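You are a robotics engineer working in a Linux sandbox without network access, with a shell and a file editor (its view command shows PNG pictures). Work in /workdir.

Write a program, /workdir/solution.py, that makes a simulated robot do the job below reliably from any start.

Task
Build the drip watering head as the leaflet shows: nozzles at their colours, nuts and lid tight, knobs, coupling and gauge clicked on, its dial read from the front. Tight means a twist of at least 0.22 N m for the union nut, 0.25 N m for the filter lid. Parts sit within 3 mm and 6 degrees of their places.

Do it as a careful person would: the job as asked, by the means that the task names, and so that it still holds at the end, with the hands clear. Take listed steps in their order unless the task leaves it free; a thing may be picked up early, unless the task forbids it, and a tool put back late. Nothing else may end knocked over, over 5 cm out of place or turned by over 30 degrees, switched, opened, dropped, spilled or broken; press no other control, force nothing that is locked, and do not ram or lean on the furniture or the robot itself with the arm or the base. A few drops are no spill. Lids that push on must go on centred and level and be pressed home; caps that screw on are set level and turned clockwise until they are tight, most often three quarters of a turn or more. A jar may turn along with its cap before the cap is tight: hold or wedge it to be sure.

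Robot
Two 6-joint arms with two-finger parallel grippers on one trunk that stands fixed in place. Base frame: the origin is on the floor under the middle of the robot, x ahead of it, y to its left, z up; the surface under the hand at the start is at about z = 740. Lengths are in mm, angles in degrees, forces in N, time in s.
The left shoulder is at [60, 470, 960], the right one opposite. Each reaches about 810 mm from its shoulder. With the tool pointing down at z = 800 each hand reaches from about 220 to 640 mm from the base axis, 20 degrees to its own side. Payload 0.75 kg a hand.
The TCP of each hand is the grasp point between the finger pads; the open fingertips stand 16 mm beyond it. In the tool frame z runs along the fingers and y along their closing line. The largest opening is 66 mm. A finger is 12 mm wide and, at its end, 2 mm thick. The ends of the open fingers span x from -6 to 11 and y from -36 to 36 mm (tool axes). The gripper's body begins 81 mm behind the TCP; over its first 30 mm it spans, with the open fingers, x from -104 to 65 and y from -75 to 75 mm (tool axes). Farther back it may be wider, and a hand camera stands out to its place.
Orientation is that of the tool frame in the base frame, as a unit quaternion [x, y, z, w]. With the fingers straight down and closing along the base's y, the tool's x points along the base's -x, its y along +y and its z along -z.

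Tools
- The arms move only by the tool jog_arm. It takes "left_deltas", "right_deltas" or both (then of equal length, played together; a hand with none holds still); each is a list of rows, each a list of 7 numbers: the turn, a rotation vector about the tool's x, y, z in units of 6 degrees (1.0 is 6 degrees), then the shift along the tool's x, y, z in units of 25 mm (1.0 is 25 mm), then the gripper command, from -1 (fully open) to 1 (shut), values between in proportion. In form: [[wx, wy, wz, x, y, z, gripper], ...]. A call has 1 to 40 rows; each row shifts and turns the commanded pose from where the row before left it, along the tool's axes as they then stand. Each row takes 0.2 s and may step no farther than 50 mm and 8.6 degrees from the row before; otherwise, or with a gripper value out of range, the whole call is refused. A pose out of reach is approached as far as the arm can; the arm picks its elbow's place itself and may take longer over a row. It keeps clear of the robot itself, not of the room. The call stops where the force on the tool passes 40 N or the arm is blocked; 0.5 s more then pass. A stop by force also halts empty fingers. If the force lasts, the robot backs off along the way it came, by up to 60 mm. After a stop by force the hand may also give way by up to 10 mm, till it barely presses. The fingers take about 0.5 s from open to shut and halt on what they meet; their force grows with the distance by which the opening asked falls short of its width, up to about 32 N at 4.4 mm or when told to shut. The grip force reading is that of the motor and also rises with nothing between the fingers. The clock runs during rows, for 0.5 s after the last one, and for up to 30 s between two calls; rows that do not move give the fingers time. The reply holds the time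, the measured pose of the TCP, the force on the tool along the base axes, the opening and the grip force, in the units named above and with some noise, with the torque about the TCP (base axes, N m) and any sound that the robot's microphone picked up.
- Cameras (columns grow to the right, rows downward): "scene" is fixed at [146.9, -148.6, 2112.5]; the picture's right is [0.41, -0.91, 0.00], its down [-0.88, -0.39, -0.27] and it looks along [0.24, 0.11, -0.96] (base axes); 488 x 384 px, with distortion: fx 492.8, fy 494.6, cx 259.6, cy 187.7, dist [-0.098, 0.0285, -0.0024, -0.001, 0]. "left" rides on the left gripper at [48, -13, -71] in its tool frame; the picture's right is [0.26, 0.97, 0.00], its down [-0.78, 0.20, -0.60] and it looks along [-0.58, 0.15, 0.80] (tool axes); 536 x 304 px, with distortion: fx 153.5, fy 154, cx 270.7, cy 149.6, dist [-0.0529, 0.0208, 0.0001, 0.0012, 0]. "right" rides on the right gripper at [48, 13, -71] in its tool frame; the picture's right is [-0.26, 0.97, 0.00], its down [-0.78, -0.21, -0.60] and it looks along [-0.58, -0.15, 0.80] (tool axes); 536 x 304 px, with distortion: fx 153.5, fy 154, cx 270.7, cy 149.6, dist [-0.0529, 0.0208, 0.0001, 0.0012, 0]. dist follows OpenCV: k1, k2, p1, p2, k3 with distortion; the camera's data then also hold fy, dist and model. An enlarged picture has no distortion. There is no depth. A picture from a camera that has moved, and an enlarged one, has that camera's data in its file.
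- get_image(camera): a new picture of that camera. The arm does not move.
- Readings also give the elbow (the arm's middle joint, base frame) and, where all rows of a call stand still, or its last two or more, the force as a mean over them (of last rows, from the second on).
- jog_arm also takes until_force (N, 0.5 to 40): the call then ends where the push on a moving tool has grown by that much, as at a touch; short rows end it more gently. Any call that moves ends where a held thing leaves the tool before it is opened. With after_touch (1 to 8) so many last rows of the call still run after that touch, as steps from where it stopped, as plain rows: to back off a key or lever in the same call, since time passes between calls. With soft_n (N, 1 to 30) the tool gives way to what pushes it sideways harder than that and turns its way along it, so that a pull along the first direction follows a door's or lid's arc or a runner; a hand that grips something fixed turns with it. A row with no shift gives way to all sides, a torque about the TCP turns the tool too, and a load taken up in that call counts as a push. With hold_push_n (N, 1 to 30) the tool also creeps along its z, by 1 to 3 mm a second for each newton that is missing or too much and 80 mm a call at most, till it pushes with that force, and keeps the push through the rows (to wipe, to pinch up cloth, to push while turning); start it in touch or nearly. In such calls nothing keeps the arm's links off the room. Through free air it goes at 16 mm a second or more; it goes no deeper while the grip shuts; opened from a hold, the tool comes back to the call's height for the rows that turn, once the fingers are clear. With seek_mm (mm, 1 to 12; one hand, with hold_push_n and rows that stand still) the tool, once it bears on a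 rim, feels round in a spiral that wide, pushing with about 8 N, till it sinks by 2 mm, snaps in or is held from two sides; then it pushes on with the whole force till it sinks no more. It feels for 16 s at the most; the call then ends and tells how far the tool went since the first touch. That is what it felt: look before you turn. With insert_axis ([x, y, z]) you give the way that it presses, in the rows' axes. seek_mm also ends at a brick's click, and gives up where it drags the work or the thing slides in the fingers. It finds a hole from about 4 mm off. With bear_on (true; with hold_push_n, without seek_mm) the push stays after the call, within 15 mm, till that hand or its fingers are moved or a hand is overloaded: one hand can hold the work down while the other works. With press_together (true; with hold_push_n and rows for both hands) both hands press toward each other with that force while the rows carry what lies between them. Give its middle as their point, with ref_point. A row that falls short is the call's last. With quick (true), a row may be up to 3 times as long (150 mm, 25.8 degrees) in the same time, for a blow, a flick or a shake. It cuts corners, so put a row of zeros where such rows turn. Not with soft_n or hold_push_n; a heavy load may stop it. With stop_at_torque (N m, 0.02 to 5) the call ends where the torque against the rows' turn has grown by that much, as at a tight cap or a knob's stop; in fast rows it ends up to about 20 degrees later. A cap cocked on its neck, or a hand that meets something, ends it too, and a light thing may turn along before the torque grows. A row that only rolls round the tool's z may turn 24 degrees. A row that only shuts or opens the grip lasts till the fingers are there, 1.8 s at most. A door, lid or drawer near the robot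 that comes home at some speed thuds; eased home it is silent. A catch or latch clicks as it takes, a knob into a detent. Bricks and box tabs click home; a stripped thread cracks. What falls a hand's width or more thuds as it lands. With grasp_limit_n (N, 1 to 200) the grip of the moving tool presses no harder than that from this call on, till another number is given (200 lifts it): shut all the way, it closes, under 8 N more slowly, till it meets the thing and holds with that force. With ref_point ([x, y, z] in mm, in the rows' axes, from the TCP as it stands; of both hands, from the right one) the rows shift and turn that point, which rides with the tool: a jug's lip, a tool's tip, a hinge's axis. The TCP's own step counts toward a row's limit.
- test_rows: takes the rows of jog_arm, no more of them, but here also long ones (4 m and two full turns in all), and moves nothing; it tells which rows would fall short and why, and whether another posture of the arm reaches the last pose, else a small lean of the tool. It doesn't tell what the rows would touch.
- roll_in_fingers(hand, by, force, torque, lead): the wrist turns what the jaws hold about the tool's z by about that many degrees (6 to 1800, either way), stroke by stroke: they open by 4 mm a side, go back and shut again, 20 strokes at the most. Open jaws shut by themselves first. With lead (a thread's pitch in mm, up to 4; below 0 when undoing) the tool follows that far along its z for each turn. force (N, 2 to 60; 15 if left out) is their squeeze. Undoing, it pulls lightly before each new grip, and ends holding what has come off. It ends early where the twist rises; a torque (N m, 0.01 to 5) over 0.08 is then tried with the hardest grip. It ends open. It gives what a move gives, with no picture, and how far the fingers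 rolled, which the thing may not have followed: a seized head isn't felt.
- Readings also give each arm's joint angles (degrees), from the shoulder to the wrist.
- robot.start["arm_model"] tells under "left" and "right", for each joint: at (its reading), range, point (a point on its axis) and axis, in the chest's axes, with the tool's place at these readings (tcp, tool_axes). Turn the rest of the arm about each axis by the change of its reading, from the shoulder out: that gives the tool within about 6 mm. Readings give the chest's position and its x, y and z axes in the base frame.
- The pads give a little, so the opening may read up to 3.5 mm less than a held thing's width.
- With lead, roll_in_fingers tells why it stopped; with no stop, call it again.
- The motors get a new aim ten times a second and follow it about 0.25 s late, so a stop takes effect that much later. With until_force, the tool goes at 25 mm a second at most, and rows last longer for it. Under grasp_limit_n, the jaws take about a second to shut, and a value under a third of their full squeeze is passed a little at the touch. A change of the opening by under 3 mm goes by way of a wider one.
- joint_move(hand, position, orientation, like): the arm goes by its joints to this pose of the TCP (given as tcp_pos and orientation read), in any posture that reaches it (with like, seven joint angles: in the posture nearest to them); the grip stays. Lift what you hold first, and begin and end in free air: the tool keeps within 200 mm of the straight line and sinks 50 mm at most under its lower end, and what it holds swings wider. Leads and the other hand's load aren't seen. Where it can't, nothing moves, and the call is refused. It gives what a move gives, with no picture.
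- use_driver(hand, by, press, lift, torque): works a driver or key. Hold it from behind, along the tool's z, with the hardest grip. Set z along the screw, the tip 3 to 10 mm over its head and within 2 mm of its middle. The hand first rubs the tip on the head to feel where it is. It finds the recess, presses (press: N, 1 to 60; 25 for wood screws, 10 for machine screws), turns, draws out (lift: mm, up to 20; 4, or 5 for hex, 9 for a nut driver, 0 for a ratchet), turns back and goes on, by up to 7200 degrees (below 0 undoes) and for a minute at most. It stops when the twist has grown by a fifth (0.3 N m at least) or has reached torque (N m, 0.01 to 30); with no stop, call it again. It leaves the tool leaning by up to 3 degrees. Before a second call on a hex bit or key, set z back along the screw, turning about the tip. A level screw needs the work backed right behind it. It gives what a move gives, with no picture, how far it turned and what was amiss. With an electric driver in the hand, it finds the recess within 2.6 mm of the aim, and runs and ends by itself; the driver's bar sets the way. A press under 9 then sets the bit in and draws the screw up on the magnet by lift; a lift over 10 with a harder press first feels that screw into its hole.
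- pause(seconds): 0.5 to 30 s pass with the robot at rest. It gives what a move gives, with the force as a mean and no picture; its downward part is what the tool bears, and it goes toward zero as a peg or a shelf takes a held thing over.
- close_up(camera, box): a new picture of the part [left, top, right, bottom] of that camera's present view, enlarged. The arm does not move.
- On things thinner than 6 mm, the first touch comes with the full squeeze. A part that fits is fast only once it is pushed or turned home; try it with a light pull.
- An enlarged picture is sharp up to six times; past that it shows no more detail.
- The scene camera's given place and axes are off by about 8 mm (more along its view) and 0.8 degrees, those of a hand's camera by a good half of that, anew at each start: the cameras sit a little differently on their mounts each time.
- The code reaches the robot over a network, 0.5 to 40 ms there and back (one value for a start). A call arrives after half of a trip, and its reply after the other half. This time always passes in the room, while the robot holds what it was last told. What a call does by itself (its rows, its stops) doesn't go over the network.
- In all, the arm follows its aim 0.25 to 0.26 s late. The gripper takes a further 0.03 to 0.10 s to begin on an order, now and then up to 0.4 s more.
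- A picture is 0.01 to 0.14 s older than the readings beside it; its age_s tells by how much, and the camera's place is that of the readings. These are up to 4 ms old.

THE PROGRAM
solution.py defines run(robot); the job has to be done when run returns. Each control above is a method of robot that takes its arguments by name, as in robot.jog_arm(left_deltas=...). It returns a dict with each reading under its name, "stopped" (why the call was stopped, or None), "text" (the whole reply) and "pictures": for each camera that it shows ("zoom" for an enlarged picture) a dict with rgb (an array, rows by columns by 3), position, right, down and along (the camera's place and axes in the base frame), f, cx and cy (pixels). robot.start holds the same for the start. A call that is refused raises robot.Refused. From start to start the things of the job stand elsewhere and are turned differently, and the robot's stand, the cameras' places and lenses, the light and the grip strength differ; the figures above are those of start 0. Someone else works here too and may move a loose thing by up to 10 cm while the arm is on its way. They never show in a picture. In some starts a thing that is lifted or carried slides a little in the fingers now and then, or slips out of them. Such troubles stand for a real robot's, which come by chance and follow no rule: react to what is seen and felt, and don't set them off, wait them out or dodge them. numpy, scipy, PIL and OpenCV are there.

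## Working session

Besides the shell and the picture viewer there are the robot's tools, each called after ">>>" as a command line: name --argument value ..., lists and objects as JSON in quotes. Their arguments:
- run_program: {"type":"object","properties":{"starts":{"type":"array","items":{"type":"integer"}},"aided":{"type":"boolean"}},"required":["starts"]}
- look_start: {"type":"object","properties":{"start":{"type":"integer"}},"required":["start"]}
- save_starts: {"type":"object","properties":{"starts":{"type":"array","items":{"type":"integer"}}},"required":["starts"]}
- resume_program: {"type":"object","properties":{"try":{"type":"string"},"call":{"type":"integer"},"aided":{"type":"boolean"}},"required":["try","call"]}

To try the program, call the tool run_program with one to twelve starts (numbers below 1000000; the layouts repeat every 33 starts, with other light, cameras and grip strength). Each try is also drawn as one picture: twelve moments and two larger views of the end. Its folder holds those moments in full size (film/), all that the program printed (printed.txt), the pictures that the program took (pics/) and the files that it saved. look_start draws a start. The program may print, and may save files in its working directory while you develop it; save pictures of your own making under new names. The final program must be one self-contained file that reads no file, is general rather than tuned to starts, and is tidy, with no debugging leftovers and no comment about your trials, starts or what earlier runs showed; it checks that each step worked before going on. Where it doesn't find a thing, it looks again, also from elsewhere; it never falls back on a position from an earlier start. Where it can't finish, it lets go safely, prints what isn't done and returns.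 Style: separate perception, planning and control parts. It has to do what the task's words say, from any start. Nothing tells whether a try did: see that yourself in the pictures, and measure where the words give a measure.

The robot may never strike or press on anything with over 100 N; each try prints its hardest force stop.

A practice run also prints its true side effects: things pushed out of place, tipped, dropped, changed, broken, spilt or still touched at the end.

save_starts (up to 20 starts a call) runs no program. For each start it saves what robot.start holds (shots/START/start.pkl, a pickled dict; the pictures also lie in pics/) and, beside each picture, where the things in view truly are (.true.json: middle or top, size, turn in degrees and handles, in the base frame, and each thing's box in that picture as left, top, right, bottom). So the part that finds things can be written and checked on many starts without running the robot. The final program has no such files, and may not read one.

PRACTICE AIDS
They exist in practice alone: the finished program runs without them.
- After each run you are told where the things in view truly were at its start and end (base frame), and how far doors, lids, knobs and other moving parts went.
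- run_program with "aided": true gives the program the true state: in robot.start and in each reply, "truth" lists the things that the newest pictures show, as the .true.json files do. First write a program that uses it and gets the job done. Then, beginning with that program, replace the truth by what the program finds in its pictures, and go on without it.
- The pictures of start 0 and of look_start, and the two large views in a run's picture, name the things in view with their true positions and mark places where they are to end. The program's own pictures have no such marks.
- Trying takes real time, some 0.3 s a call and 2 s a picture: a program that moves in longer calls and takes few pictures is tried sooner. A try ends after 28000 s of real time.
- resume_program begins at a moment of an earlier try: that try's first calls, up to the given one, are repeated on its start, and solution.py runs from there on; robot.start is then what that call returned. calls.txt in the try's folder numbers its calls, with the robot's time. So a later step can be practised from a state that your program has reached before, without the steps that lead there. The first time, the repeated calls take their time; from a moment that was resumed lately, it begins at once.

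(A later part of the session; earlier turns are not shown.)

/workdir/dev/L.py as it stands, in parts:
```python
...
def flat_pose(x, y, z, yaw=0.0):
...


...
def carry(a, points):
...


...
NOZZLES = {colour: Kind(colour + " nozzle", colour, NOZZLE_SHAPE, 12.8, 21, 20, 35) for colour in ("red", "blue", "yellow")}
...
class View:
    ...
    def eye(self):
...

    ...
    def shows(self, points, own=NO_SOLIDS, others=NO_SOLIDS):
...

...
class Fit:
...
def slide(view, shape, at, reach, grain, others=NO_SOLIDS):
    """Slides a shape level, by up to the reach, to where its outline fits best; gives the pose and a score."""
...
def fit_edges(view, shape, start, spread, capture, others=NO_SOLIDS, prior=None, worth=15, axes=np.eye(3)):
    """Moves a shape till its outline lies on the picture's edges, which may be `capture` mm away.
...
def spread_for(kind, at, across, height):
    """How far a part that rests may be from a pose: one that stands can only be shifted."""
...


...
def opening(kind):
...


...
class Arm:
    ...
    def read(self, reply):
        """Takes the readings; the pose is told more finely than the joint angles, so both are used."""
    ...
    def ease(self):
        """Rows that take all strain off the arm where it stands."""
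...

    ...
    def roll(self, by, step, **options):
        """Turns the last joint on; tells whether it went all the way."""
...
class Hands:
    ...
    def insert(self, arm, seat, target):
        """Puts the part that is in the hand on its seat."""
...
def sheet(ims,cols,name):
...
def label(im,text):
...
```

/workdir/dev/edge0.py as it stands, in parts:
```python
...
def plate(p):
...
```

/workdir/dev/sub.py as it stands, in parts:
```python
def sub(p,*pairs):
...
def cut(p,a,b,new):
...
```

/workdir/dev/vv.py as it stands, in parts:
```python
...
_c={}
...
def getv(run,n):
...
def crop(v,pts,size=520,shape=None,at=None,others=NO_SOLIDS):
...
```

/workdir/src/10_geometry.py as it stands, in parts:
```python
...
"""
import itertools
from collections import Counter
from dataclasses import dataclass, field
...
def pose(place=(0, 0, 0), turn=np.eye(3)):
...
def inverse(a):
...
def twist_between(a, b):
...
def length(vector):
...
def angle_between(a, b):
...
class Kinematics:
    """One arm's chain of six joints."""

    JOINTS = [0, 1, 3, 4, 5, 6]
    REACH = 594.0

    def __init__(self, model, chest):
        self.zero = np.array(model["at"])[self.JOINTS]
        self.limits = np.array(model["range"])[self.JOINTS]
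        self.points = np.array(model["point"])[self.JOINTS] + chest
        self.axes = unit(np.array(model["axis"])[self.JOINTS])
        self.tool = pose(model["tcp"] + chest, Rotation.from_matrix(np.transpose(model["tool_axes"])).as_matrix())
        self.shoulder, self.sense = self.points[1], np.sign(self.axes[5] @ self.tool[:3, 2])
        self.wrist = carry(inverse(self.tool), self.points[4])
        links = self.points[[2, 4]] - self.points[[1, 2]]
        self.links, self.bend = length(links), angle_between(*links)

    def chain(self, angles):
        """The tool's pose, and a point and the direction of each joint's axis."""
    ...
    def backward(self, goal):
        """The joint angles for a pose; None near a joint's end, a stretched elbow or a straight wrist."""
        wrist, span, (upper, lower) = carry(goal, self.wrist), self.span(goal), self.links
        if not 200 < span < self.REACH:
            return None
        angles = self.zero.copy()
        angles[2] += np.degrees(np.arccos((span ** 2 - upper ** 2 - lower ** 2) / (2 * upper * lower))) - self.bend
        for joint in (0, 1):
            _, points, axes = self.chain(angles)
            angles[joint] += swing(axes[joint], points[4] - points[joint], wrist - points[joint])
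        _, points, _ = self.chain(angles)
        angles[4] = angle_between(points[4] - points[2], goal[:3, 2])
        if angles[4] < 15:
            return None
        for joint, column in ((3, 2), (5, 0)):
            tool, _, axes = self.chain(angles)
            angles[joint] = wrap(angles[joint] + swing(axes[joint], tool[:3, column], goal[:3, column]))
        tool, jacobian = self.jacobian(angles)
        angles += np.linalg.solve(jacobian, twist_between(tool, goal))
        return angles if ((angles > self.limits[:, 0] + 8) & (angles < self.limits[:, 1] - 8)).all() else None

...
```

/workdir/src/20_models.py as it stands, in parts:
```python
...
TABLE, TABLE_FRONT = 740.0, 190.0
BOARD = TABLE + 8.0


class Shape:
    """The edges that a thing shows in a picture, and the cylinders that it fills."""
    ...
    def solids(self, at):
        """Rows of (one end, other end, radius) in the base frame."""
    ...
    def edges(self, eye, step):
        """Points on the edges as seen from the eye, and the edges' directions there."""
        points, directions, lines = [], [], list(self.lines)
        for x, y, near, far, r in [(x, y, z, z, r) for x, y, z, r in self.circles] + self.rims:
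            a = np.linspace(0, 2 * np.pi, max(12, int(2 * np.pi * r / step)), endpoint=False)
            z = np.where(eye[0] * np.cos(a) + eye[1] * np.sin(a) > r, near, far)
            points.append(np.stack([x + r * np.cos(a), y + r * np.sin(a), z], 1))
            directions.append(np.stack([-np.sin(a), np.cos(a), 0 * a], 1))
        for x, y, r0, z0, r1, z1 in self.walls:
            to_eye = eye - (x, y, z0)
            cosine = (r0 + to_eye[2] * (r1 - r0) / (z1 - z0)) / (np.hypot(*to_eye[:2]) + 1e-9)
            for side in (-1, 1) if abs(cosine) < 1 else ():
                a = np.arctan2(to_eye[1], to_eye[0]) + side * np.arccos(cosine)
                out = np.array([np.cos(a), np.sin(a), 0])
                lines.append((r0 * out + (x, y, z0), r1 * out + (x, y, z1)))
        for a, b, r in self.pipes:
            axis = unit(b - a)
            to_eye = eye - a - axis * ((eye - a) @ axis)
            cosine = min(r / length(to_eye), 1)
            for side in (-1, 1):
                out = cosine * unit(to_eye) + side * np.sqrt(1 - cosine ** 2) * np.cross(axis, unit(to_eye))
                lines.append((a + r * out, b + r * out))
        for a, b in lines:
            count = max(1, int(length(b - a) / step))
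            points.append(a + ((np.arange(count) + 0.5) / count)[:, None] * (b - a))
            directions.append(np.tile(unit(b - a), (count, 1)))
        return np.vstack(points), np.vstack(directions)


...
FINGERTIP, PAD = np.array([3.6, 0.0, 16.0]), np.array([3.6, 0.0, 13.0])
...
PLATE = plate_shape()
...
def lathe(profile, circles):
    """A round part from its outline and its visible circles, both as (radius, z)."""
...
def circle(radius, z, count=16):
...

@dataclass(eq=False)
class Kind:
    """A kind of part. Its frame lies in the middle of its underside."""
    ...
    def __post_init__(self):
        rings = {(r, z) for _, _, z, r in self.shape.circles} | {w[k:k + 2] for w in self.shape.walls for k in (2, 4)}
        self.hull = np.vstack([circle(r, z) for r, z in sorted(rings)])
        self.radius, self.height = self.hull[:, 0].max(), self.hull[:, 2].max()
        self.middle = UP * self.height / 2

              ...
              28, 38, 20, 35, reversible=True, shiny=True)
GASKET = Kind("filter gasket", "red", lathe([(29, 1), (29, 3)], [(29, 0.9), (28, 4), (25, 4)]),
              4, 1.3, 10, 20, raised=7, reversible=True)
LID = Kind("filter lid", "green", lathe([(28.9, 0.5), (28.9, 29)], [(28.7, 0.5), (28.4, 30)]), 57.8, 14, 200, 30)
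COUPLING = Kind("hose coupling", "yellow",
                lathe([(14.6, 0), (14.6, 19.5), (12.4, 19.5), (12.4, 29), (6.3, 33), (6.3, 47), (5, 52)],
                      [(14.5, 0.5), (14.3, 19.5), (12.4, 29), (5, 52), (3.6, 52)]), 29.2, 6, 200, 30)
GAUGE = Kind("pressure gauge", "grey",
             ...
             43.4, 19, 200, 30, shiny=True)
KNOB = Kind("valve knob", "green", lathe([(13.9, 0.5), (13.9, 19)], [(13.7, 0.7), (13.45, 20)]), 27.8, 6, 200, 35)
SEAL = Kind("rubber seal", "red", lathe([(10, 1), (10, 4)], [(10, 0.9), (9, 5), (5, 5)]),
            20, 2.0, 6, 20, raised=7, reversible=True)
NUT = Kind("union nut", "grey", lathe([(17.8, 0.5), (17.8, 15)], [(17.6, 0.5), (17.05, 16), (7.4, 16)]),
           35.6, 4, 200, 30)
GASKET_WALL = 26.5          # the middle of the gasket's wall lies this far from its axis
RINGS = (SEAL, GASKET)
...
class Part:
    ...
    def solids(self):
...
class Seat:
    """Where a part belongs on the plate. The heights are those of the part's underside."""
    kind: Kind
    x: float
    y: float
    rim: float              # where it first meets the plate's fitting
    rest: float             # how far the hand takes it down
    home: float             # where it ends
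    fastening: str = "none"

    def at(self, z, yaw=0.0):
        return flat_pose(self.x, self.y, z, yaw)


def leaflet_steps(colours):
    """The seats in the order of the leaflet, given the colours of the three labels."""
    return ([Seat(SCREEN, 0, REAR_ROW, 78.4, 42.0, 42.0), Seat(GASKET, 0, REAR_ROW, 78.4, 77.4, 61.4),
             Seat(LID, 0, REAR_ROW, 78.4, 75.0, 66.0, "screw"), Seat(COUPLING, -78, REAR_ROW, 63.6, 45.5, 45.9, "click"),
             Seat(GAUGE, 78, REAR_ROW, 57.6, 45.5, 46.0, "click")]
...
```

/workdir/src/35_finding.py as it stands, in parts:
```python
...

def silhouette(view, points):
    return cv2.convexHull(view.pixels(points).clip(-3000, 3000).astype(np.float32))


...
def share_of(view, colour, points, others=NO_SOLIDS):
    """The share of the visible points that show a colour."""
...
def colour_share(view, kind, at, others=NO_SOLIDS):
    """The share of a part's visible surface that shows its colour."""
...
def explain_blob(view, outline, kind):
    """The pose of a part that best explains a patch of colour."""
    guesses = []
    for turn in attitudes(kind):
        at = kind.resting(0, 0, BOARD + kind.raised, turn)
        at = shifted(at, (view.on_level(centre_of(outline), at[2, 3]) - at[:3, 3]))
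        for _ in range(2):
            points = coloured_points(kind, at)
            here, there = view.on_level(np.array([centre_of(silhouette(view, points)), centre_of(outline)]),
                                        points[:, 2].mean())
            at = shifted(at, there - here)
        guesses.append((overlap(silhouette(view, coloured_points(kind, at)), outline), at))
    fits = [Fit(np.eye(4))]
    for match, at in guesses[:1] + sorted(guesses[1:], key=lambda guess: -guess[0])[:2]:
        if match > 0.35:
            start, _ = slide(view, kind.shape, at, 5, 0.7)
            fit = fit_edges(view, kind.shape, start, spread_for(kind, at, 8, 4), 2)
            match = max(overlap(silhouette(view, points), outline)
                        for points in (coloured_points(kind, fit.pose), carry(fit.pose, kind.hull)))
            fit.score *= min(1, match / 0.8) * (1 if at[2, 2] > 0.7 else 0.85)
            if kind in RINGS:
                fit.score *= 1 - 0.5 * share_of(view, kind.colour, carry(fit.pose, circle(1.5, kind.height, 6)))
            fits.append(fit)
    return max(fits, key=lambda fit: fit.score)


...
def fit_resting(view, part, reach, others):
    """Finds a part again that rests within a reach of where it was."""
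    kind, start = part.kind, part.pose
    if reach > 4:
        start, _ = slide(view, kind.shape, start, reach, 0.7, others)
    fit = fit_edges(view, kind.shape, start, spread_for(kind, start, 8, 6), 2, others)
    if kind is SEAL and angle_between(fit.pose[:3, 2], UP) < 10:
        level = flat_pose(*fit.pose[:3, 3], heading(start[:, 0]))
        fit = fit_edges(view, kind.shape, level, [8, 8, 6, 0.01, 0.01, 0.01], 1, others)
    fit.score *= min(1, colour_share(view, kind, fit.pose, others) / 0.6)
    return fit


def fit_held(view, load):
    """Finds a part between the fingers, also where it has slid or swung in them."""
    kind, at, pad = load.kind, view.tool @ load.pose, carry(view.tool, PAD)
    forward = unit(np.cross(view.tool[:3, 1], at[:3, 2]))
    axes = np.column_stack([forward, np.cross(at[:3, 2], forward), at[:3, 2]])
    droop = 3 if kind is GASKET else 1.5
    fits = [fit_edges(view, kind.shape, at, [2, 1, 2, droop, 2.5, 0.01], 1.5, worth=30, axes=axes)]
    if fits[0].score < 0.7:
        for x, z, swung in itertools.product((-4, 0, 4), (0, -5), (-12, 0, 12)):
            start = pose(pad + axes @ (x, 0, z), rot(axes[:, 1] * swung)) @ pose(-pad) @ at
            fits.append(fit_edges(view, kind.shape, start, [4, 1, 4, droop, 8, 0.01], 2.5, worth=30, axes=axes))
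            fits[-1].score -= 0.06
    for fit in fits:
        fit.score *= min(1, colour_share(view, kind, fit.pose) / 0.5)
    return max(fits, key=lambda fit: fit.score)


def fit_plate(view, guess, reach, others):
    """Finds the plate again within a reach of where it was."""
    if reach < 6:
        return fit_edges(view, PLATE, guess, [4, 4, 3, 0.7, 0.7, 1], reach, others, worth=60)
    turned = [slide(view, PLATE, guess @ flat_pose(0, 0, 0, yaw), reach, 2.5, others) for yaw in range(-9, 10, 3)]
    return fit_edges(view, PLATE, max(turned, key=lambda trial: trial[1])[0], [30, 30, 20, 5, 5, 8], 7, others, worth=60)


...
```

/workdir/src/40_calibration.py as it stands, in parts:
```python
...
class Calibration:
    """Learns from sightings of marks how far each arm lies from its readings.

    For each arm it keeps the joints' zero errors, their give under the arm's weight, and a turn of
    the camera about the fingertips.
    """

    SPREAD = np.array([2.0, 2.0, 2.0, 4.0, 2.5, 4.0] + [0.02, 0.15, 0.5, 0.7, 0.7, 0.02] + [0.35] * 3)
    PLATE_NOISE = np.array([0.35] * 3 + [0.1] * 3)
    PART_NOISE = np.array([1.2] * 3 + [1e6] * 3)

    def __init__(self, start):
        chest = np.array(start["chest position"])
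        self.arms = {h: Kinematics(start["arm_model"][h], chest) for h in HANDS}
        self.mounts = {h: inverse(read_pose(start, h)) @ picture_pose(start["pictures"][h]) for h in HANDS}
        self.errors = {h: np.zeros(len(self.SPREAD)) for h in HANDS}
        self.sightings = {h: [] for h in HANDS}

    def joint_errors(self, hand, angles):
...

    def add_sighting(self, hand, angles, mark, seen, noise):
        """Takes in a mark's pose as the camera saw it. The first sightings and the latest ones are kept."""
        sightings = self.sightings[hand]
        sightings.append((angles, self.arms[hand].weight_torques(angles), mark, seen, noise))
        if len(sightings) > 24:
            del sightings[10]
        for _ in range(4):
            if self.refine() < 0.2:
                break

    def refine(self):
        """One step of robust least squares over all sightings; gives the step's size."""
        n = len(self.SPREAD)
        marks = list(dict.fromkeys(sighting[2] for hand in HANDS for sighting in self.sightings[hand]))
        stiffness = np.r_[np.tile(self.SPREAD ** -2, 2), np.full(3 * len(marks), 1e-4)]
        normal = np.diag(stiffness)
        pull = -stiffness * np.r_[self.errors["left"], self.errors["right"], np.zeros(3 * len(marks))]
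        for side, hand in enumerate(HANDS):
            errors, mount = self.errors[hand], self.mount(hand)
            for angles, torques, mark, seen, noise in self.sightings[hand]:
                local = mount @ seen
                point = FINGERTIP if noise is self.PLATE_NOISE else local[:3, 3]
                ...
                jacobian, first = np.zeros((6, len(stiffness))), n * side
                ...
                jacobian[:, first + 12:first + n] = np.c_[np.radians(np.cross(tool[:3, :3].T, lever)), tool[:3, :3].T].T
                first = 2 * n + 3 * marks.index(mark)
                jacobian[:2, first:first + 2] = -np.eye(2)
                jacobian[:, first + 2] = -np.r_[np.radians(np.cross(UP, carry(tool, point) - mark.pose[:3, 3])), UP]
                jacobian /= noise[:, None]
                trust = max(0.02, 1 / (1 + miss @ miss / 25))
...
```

```bash
cd /workdir && cut -c1-330 runs/030_start11/probe.txt
```

```text
left 60 757 0 0 -1 left hand would fall short: row 18, 19, 20, 21, 22, 23, 24, 25, 26, 27, 28, 29, 30 (row 18: the arm would meet the robot's body; short by 7.0 mm and 0.0 degrees; no clear posture reaches the last pose from here)
left 60 757 90 0 -1 left hand would fall short: row 15, 16, 17, 18, 19, 20, 21, 22, 23, 24, 25, 26, 27, 28, 29, 30 (row 15: the arm would meet the robot's body; short by 7.0 mm and 0.0 degrees; no clear posture reaches the last pose from here)
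left 60 757 -90 0 -1 left hand would fall short: row 15, 16, 17, 18, 19, 20, 21, 22, 23, 24, 25, 26, 27, 28, 29, 30 (row 15: the arm would meet the robot's body; short by 6.0 mm and 0.0 degrees; no clear posture reaches the last pose from here)
left 60 757 -45 0 -1 left hand would fall short: row 17, 18, 19, 20, 21, 22, 23, 24, 25, 26, 27, 28, 29, 30 (row 17: the arm would meet the robot's body; short by 5.0 mm and 0.0 degrees; no clear posture reaches the last pose from here)
left 60 757 -70 20 -1 left hand would fall short: row 13, 14, 15, 16, 17, 18, 19, 20, 21, 22, 23, 24, 25, 26, 27, 28, 29, 30 (row 13: the arm would meet the robot's body; short by 4.0 mm and 0.0 degrees; no clear posture reaches the last pose from here)
left 60 757 -70 20 0.7 left hand would fall short: row 13, 14, 15, 16, 17, 18, 19, 20, 21, 22, 23, 24, 25, 26, 27, 28, 29, 30 (row 13: the arm would meet the robot's body; short by 4.0 mm and 0.0 degrees; no clear posture reaches the last pose from here)
left 60 800 -70 0 -1 left hand would fall short: row 18, 19, 20, 21, 22, 23, 24, 25, 26, 27, 28, 29, 30 (row 18: the arm would meet the robot's body; short by 8.0 mm and 0.0 degrees; no clear posture reaches the last pose from here)
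left 60 830 -70 0 -1 left hand would fall short: row 20, 21, 22, 23, 24, 25, 26, 27, 28, 29, 30 (row 20: the arm would meet the robot's body; short by 5.0 mm and 0.0 degrees; no clear posture reaches the last pose from here)
left 60 860 -70 0 -1 every row is in reach
left 60 890 -70 0 -1 every row is in reach
left 60 830 0 0 -1 left hand would fall short: row 25, 26, 27, 28, 29, 30 (row 25: the arm would meet the robot's body; short by 4.0 mm and 0.0 degrees; no clear posture reaches the last pose from here)
left 60 757 -140 0 -1 left hand would fall short: row 17, 18, 19, 20, 21, 22, 23, 24, 25, 26, 27, 28, 29, 30 (row 17: the arm would meet the robot's body; short by 5.0 mm and 0.0 degrees; no clear posture reaches the last pose from here)
left 300 757 0 0 -1 left hand would fall short: row 17, 18, 19, 20, 21, 22, 23, 24, 25, 26, 27, 28, 29, 30 (row 17: the arm would meet the robot's body; short by 3.0 mm and 0.0 degrees; no clear posture reaches the last pose from here)
left 300 757 90 0 -1 left hand would fall short: row 15, 16, 17, 18, 19, 20, 21, 22, 23, 24, 25, 26, 27, 28, 29, 30 (row 15: the arm would meet the robot's body; short by 7.0 mm and 0.0 degrees; no clear posture reaches the last pose from here)
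left 300 757 -90 0 -1 left hand would fall short: row 15, 16, 17, 18, 19, 20, 21, 22, 23, 24, 25, 26, 27, 28, 29, 30 (row 15: the arm would meet the robot's body; short by 7.0 mm and 0.0 degrees; no clear posture reaches the last pose from here)
left 300 757 -45 0 -1 left hand would fall short: row 17, 18, 19, 20, 21, 22, 23, 24, 25, 26, 27, 28, 29, 30 (row 17: the arm would meet the robot's body; short by 7.0 mm and 0.0 degrees; no clear posture reaches the last pose from here)
left 300 757 -70 20 -1 left hand would fall short: row 13, 14, 15, 16, 17, 18, 19, 20, 21, 22, 23, 24, 25, 26, 27, 28, 29, 30 (row 13: the arm would meet the robot's body; short by 4.0 mm and 0.0 degrees; no clear posture reaches the last pose from here)
left 300 757 -70 20 0.7 left hand would fall short: row 13, 14, 15, 16, 17, 18, 19, 20, 21, 22, 23, 24, 25, 26, 27, 28, 29, 30 (row 13: the arm would meet the robot's body; short by 4.0 mm and 0.0 degrees; no clear posture reaches the last pose from here)
left 300 800 -70 0 -1 left hand would fall short: row 18, 19, 20, 21, 22, 23, 24, 25, 26, 27, 28, 29, 30 (row 18: the arm would meet the robot's body; short by 9.0 mm and 0.0 degrees; no clear posture reaches the last pose from here)
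left 300 830 -70 0 -1 left hand would fall short: row 20, 21, 22, 23, 24, 25, 26, 27, 28, 29, 30 (row 20: the arm would meet the robot's body; short by 6.0 mm and 0.0 degrees; no clear posture reaches the last pose from here)
left 300 860 -70 0 -1 every row is in reach
left 300 890 -70 0 -1 every row is in reach
left 300 830 0 0 -1 left hand would fall short: row 25, 26, 27, 28, 29, 30 (row 25: the arm would meet the robot's body; short by 5.0 mm and 0.0 degrees; no clear posture reaches the last pose from here)
left 300 757 -140 0 -1 left hand would fall short: row 17, 18, 19, 20, 21, 22, 23, 24, 25, 26, 27, 28, 29, 30 (row 17: the arm would meet the robot's body; short by 6.0 mm and 0.0 degrees; no clear posture reaches the last pose from here)
right -100 757 0 0 -1 right hand would fall short: row 18, 19, 20, 21, 22, 23, 24, 25, 26, 27, 28, 29, 30 (row 18: the arm would meet the robot's body; short by 8.0 mm and 0.0 degrees; no clear posture reaches the last pose from here)
right -100 757 -90 0 -1 right hand would fall short: row 16, 17, 18, 19, 20, 21, 22, 23, 24, 25, 26, 27, 28, 29, 30 (row 16: the arm would meet the robot's body; short by 5.0 mm and 0.0 degrees; no clear posture reaches the last pose from here)
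right -100 757 90 0 -1 right hand would fall short: row 16, 17, 18, 19, 20, 21, 22, 23, 24, 25, 26, 27, 28, 29, 30 (row 16: the arm would meet the robot's body; short by 6.0 mm and 0.0 degrees; no clear posture reaches the last pose from here)
right -100 757 45 0 -1 right hand would fall short: row 17, 18, 19, 20, 21, 22, 23, 24, 25, 26, 27, 28, 29, 30 (row 17: the arm would meet the robot's body; short by 6.0 mm and 0.0 degrees; no clear posture reaches the last pose from here)
right -100 757 70 20 -1 right hand would fall short: row 13, 14, 15, 16, 17, 18, 19, 20, 21, 22, 23, 24, 25, 26, 27, 28, 29, 30 (row 13: the arm would meet the robot's body; short by 6.0 mm and 0.0 degrees; no clear posture reaches the last pose from here)
right -100 757 70 20 0.7 right hand would fall short: row 13, 14, 15, 16, 17, 18, 19, 20, 21, 22, 23, 24, 25, 26, 27, 28, 29, 30 (row 13: the arm would meet the robot's body; short by 6.0 mm and 0.0 degrees; no clear posture reaches the last pose from here)
right -100 800 70 0 -1 right hand would fall short: row 18, 19, 20, 21, 22, 23, 24, 25, 26, 27, 28, 29, 30 (row 18: the arm would meet the robot's body; short by 8.0 mm and 0.0 degrees; no clear posture reaches the last pose from here)
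right -100 830 70 0 -1 right hand would fall short: row 20, 21, 22, 23, 24, 25, 26, 27, 28, 29, 30 (row 20: the arm would meet the robot's body; short by 6.0 mm and 0.0 degrees; no clear posture reaches the last pose from here)
right -100 860 70 0 -1 every row is in reach
right -100 890 70 0 -1 every row is in reach
right -100 830 0 0 -1 right hand would fall short: row 25, 26, 27, 28, 29, 30 (row 25: the arm would meet the robot's body; short by 5.0 mm and 0.0 degrees; no clear posture reaches the last pose from here)
right -100 757 140 0 -1 right hand would fall short: row 17, 18, 19, 20, 21, 22, 23, 24, 25, 26, 27, 28, 29, 30 (row 17: the arm would meet the robot's body; short by 5.0 mm and 0.0 degrees; no clear posture reaches the last pose from here)
```

```bash
cd /workdir
cat > dev/n1.py <<'E'
import sys; sys.path.insert(0,'dev')
from vv import *
ims=[]
for n in (90,96,97,99,105,120,223,224):
    v,d=getv('029_start0',n)
    for y in (260,330,400):
        at=flat_pose(507,y,747); k=NOZZLES['red']
        if v.shows(carry(at,k.hull)).mean()>.8:
            s,_=slide(v,k.shape,at,6,.7); f=fit_edges(v,k.shape,s,spread_for(k,s,8,4),2)
            ims.append(label(crop(v,carry(f.pose,k.hull*1.2),260,k.shape,f.pose),'%d %.2f %d'%(n,f.score,f.points)))
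sheet(ims[:18],6,'dev/t.png')
E
python3 dev/n1.py
```

```text
(no output)
```

View /workdir/dev/t.png

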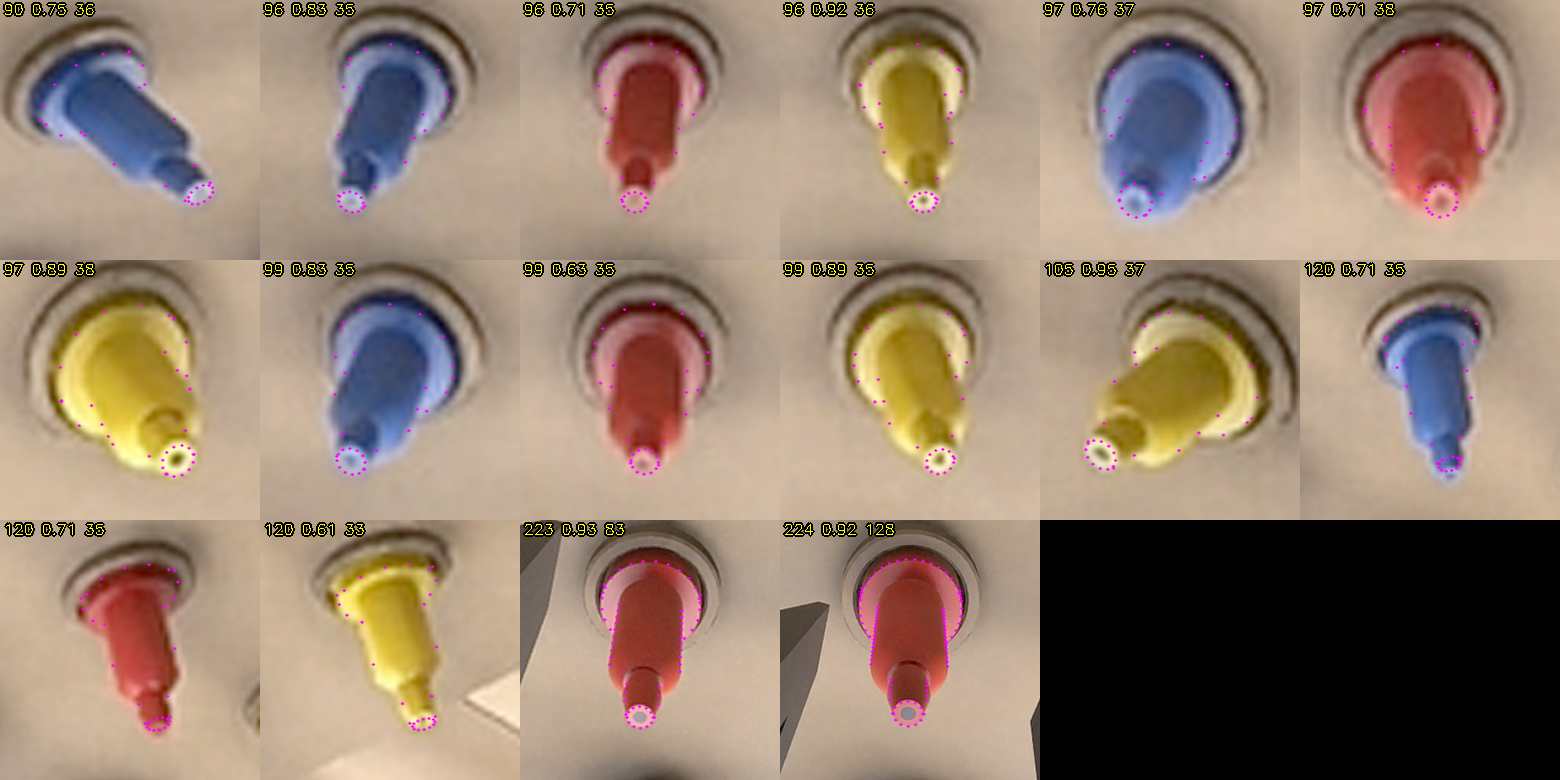

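```bash
cd /workdir && cp -r src src_029 && python3 - <<'E'
exec(open('dev/sub.py').read())
# ---- geometry
sub('src/10_geometry.py','import itertools\n','import copy\nimport itertools\n',
'''    REACH = 594.0
''','''    REACH = 600.0
''',
'''        self.links, self.bend = length(links), angle_between(*links)
''','''        self.links, self.bend = length(links), angle_between(*links)
        self.errors = np.zeros(6)       # about how far the joints lie from their readings
''','''        if angles[4] < 15:
''','''        if angles[4] < 10:
''')
# ---- models
sub('src/20_models.py','''BOARD = TABLE + 8.0
''','''BOARD = TABLE + 8.0
STAND_FRONT, STAND_TOP = 180.0, 845.0       # the robot's own stand
''','max(12, int(2 * np.pi * r / step))','max(6, int(2 * np.pi * r / step))',
'''@dataclass(eq=False)
class Kind:''','''def thin_ring(outer, inner, height):
    """A ring of which only the silhouette counts."""
    shape, corners = Shape(), circle((outer + inner) / 2, height / 2, 12)
    shape.rims = [(0, 0, 0.8, height - 0.8, outer), (0, 0, height - 0.8, 0.8, inner)]
    shape.cylinders = [(*a, *b, 1.5) for a, b in zip(corners, np.roll(corners, 1, 0))]
    return shape


@dataclass(eq=False)
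class Kind:''',
'''        self.hull = np.vstack([circle(r, z) for r, z in sorted(rings)])
''','''        rings |= {(rim[4], z) for rim in self.shape.rims for z in rim[2:4]}
        self.hull = np.vstack([circle(r, z) for r, z in sorted(rings)])
''',
'''GASKET = Kind("filter gasket", "red", lathe([(29, 1), (29, 3)], [(29, 0.9), (28, 4), (25, 4)]),
              4, 1.3, 10, 20, raised=7, reversible=True)
''','''GASKET = Kind("filter gasket", "red", thin_ring(29, 24.3, 4), 4, 1.5, 10, 20, raised=7, reversible=True)
''','(5, 52), (3.6, 52)]), 29.2, 6, 200, 30)','(5, 52), (3.6, 52)]), 24.8, 22.5, 200, 30)',
'lathe([(13.9, 0.5), (13.9, 19)], [(13.7, 0.7), (13.45, 20)]), 27.8, 6, 200, 35)','lathe([(13.8, 0.5), (13.8, 18)], [(13.5, 0.3), (13.4, 18.5)]), 27.8, 6, 200, 35)',
'''lathe([(10, 1), (10, 4)], [(10, 0.9), (9, 5), (5, 5)]),
            20, 2.0, 6,''','''lathe([(9.8, 1), (9.8, 4)], [(9.8, 0.9), (8.8, 5), (4.9, 5)]),
            20, 2.6, 6,''',
'''    fastening: str = "none"

''','''    fastening: str = "none"
    height: float = None    # where the part is now, if it is there
    turned: float = 0.0     # how far it has been screwed on
    fast: bool = False
    done: bool = False

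    def empty(self):
        self.height, self.turned, self.fast, self.done = None, 0.0, False, False

''','GASKET_WALL = 26.5 ','GASKET_WALL = 26.6 ')
# ---- finding
sub('src/35_finding.py','''def silhouette(view, points):''','''def edges_of(view, kind):
    """The view in which a part's edges are sought. The gasket's are faint, so only its redness is kept."""
    if kind is not GASKET:
        return view
    logs, tint = np.log(view.smooth + 10), copy.copy(view)
    red = logs[..., :1] - logs[..., 1:2]
    tint.smooth = np.repeat(150 * (red - max(float(np.median(red)), 0.2) - 0.1).clip(0, 0.3), 3, 2)
    tint.maps, tint.grain = {}, 3.0
    return tint


def silhouette(view, points):''',
'''    fits = [Fit(np.eye(4))]
    for match''','''    fits, edges = [Fit(np.eye(4))], edges_of(view, kind)
    for match''','''            start, _ = slide(view, kind.shape, at, 5, 0.7)
            fit = fit_edges(view, kind.shape, start''','''            start, _ = slide(edges, kind.shape, at, 5, 0.7)
            fit = fit_edges(edges, kind.shape, start''',
'''    kind, start = part.kind, part.pose
    if reach > 4:
        start, _ = slide(view, kind.shape, start, reach, 0.7, others)
    fit = fit_edges(view, kind.shape, start, spread_for(kind, start, 8, 6), 2, others)
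''','''    kind, edges = part.kind, edges_of(view, part.kind)
    start, _ = slide(edges, kind.shape, part.pose, reach, 0.7, others)
    fit = fit_edges(edges, kind.shape, start, spread_for(kind, start, 8, 6), 4 if kind is GASKET else 2, others, worth=25)
''','''    droop = 3 if kind is GASKET else 1.5
    fits = [fit_edges(view, kind.shape, at, [2, 1, 2, droop, 2.5, 0.01], 1.5, worth=30, axes=axes)]
    if fits[0].score < 0.7:
''','''    edges, droop = edges_of(view, kind), 3 if kind is GASKET else 1.5
    fits = [fit_edges(edges, kind.shape, at, [2, 1, 2, droop, 2.5, 0.01], 1.5, worth=30, axes=axes)]
    if sure:
        fits.append(fit_edges(edges, kind.shape, at, [0.3] * 5 + [0.01], 0.4, axes=axes))
        fits[0].score -= 0.06
    if max(fit.score for fit in fits) < 0.7:
''','''def fit_held(view, load):
    """Finds a part between the fingers, also where it has slid or swung in them."""''','''def fit_held(view, load, sure):
    """Finds a part between the fingers, also where it has slid or swung in them; `sure` if it was seen there before."""''',
'''            fits.append(fit_edges(view, kind.shape, start, [4, 1, 4, droop, 8, 0.01], 2.5, worth=30, axes=axes))
            fits[-1].score -= 0.06
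''','''            fits.append(fit_edges(edges, kind.shape, start, [4, 1, 4, droop, 8, 0.01], 2.5, worth=30, axes=axes))
            fits[-1].score -= 0.1
''','''def fit_plate(view, guess, reach, others):''','''def fit_seated(view, kind, at, others):
    """Finds a part near its pose on the plate."""
    fit = fit_edges(edges_of(view, kind), kind.shape, at, [2, 2, 4, 4, 4, 0.01], 3, others, worth=30)
    fit.score *= min(1, colour_share(view, kind, fit.pose, others) / 0.5)
    return fit


def shows_seated(view, seat, plate, others):
    """Whether a view shows the part on its seat. A seal shows as red in the outlet's mouth but not on its rim."""
    if seat.kind is SEAL:
        mouth, rim = (share_of(view, "red", carry(plate @ seat.at(seat.rim), circle(r, 0, 24))) for r in (6.5, 12.3))
        return mouth > 0.4 and rim < 0.2
    at = plate @ seat.at(seat.height)
    fit = fit_seated(view, seat.kind, at, np.vstack([others, PLATE.solids(plate)]))
    off = twist_between(at, fit.pose)
    return fit.score > 0.5 and length(off[:2]) < 4 and abs(off[2]) < 8 and length(off[3:5]) < 12


def fit_plate(view, guess, reach, others):''')
# ---- calibration
sub('src/40_calibration.py','''    PLATE_NOISE = np.array([0.35] * 3 + [0.1] * 3)
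    PART_NOISE = np.array([1.2] * 3 + [1e6] * 3)
''','''    NOISE = np.array([0.35] * 3 + [0.1] * 3)
''','def add_sighting(self, hand, angles, mark, seen, noise):','def add_sighting(self, hand, angles, mark, seen):',
'mark, seen, noise))','mark, seen))','''                break

    def refine''','''                break
        self.arms[hand].errors = self.joint_errors(hand, angles)

    def refine''')
cut('src/40_calibration.py','            for angles, torques, mark, seen, noise in','                first = 2 * n + 3 * marks','''            for angles, torques, mark, seen in self.sightings[hand]:
                tool, joints = self.arms[hand].jacobian(angles + errors[:6] + errors[6:12] * torques, FINGERTIP)
                miss = twist_between(tool @ pose(FINGERTIP), mark.pose @ inverse(mount @ seen) @ pose(FINGERTIP)) / self.NOISE
                jacobian, first = np.zeros((6, len(stiffness))), n * side
                jacobian[:, first:first + 12] = np.c_[joints, joints * torques]
                jacobian[3:, first + 12:first + n] = tool[:3, :3]
''')
sub('src/40_calibration.py','carry(tool, point) - mark','carry(tool, FINGERTIP) - mark','jacobian /= noise[:, None]','jacobian /= self.NOISE[:, None]')
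E
cat dev/sub.py; sed -n 55,85p src/40_calibration.py
```

```text
def sub(p,*pairs):
    s=open(p).read()
    for a,b in zip(pairs[::2],pairs[1::2]):
        assert s.count(a)>=1,(p,a); s=s.replace(a,b)
    open(p,'w').write(s)
def cut(p,a,b,new):
    s=open(p).read(); i=s.index(a); j=s.index(b,i) if b else len(s); open(p,'w').write(s[:i]+new+s[j:])
        sightings.append((angles, self.arms[hand].weight_torques(angles), mark, seen))
        if len(sightings) > 24:
            del sightings[10]
        for _ in range(4):
            if self.refine() < 0.2:
                break
        self.arms[hand].errors = self.joint_errors(hand, angles)

    def refine(self):
        """One step of robust least squares over all sightings; gives the step's size."""
        n = len(self.SPREAD)
        marks = list(dict.fromkeys(sighting[2] for hand in HANDS for sighting in self.sightings[hand]))
        stiffness = np.r_[np.tile(self.SPREAD ** -2, 2), np.full(3 * len(marks), 1e-4)]
        normal = np.diag(stiffness)
        pull = -stiffness * np.r_[self.errors["left"], self.errors["right"], np.zeros(3 * len(marks))]
        for side, hand in enumerate(HANDS):
            errors, mount = self.errors[hand], self.mount(hand)
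            for angles, torques, mark, seen in self.sightings[hand]:
                tool, joints = self.arms[hand].jacobian(angles + errors[:6] + errors[6:12] * torques, FINGERTIP)
                miss = twist_between(tool @ pose(FINGERTIP), mark.pose @ inverse(mount @ seen) @ pose(FINGERTIP)) / self.NOISE
                jacobian, first = np.zeros((6, len(stiffness))), n * side
                jacobian[:, first:first + 12] = np.c_[joints, joints * torques]
                jacobian[3:, first + 12:first + n] = tool[:3, :3]
                first = 2 * n + 3 * marks.index(mark)
                jacobian[:2, first:first + 2] = -np.eye(2)
                jacobian[:, first + 2] = -np.r_[np.radians(np.cross(UP, carry(tool, FINGERTIP) - mark.pose[:3, 3])), UP]
                jacobian /= self.NOISE[:, None]
                trust = max(0.02, 1 / (1 + miss @ miss / 25))
                normal += trust * jacobian.T @ jacobian
                pull += trust * jacobian.T @ miss
        step = np.linalg.solve(normal, pull)
```

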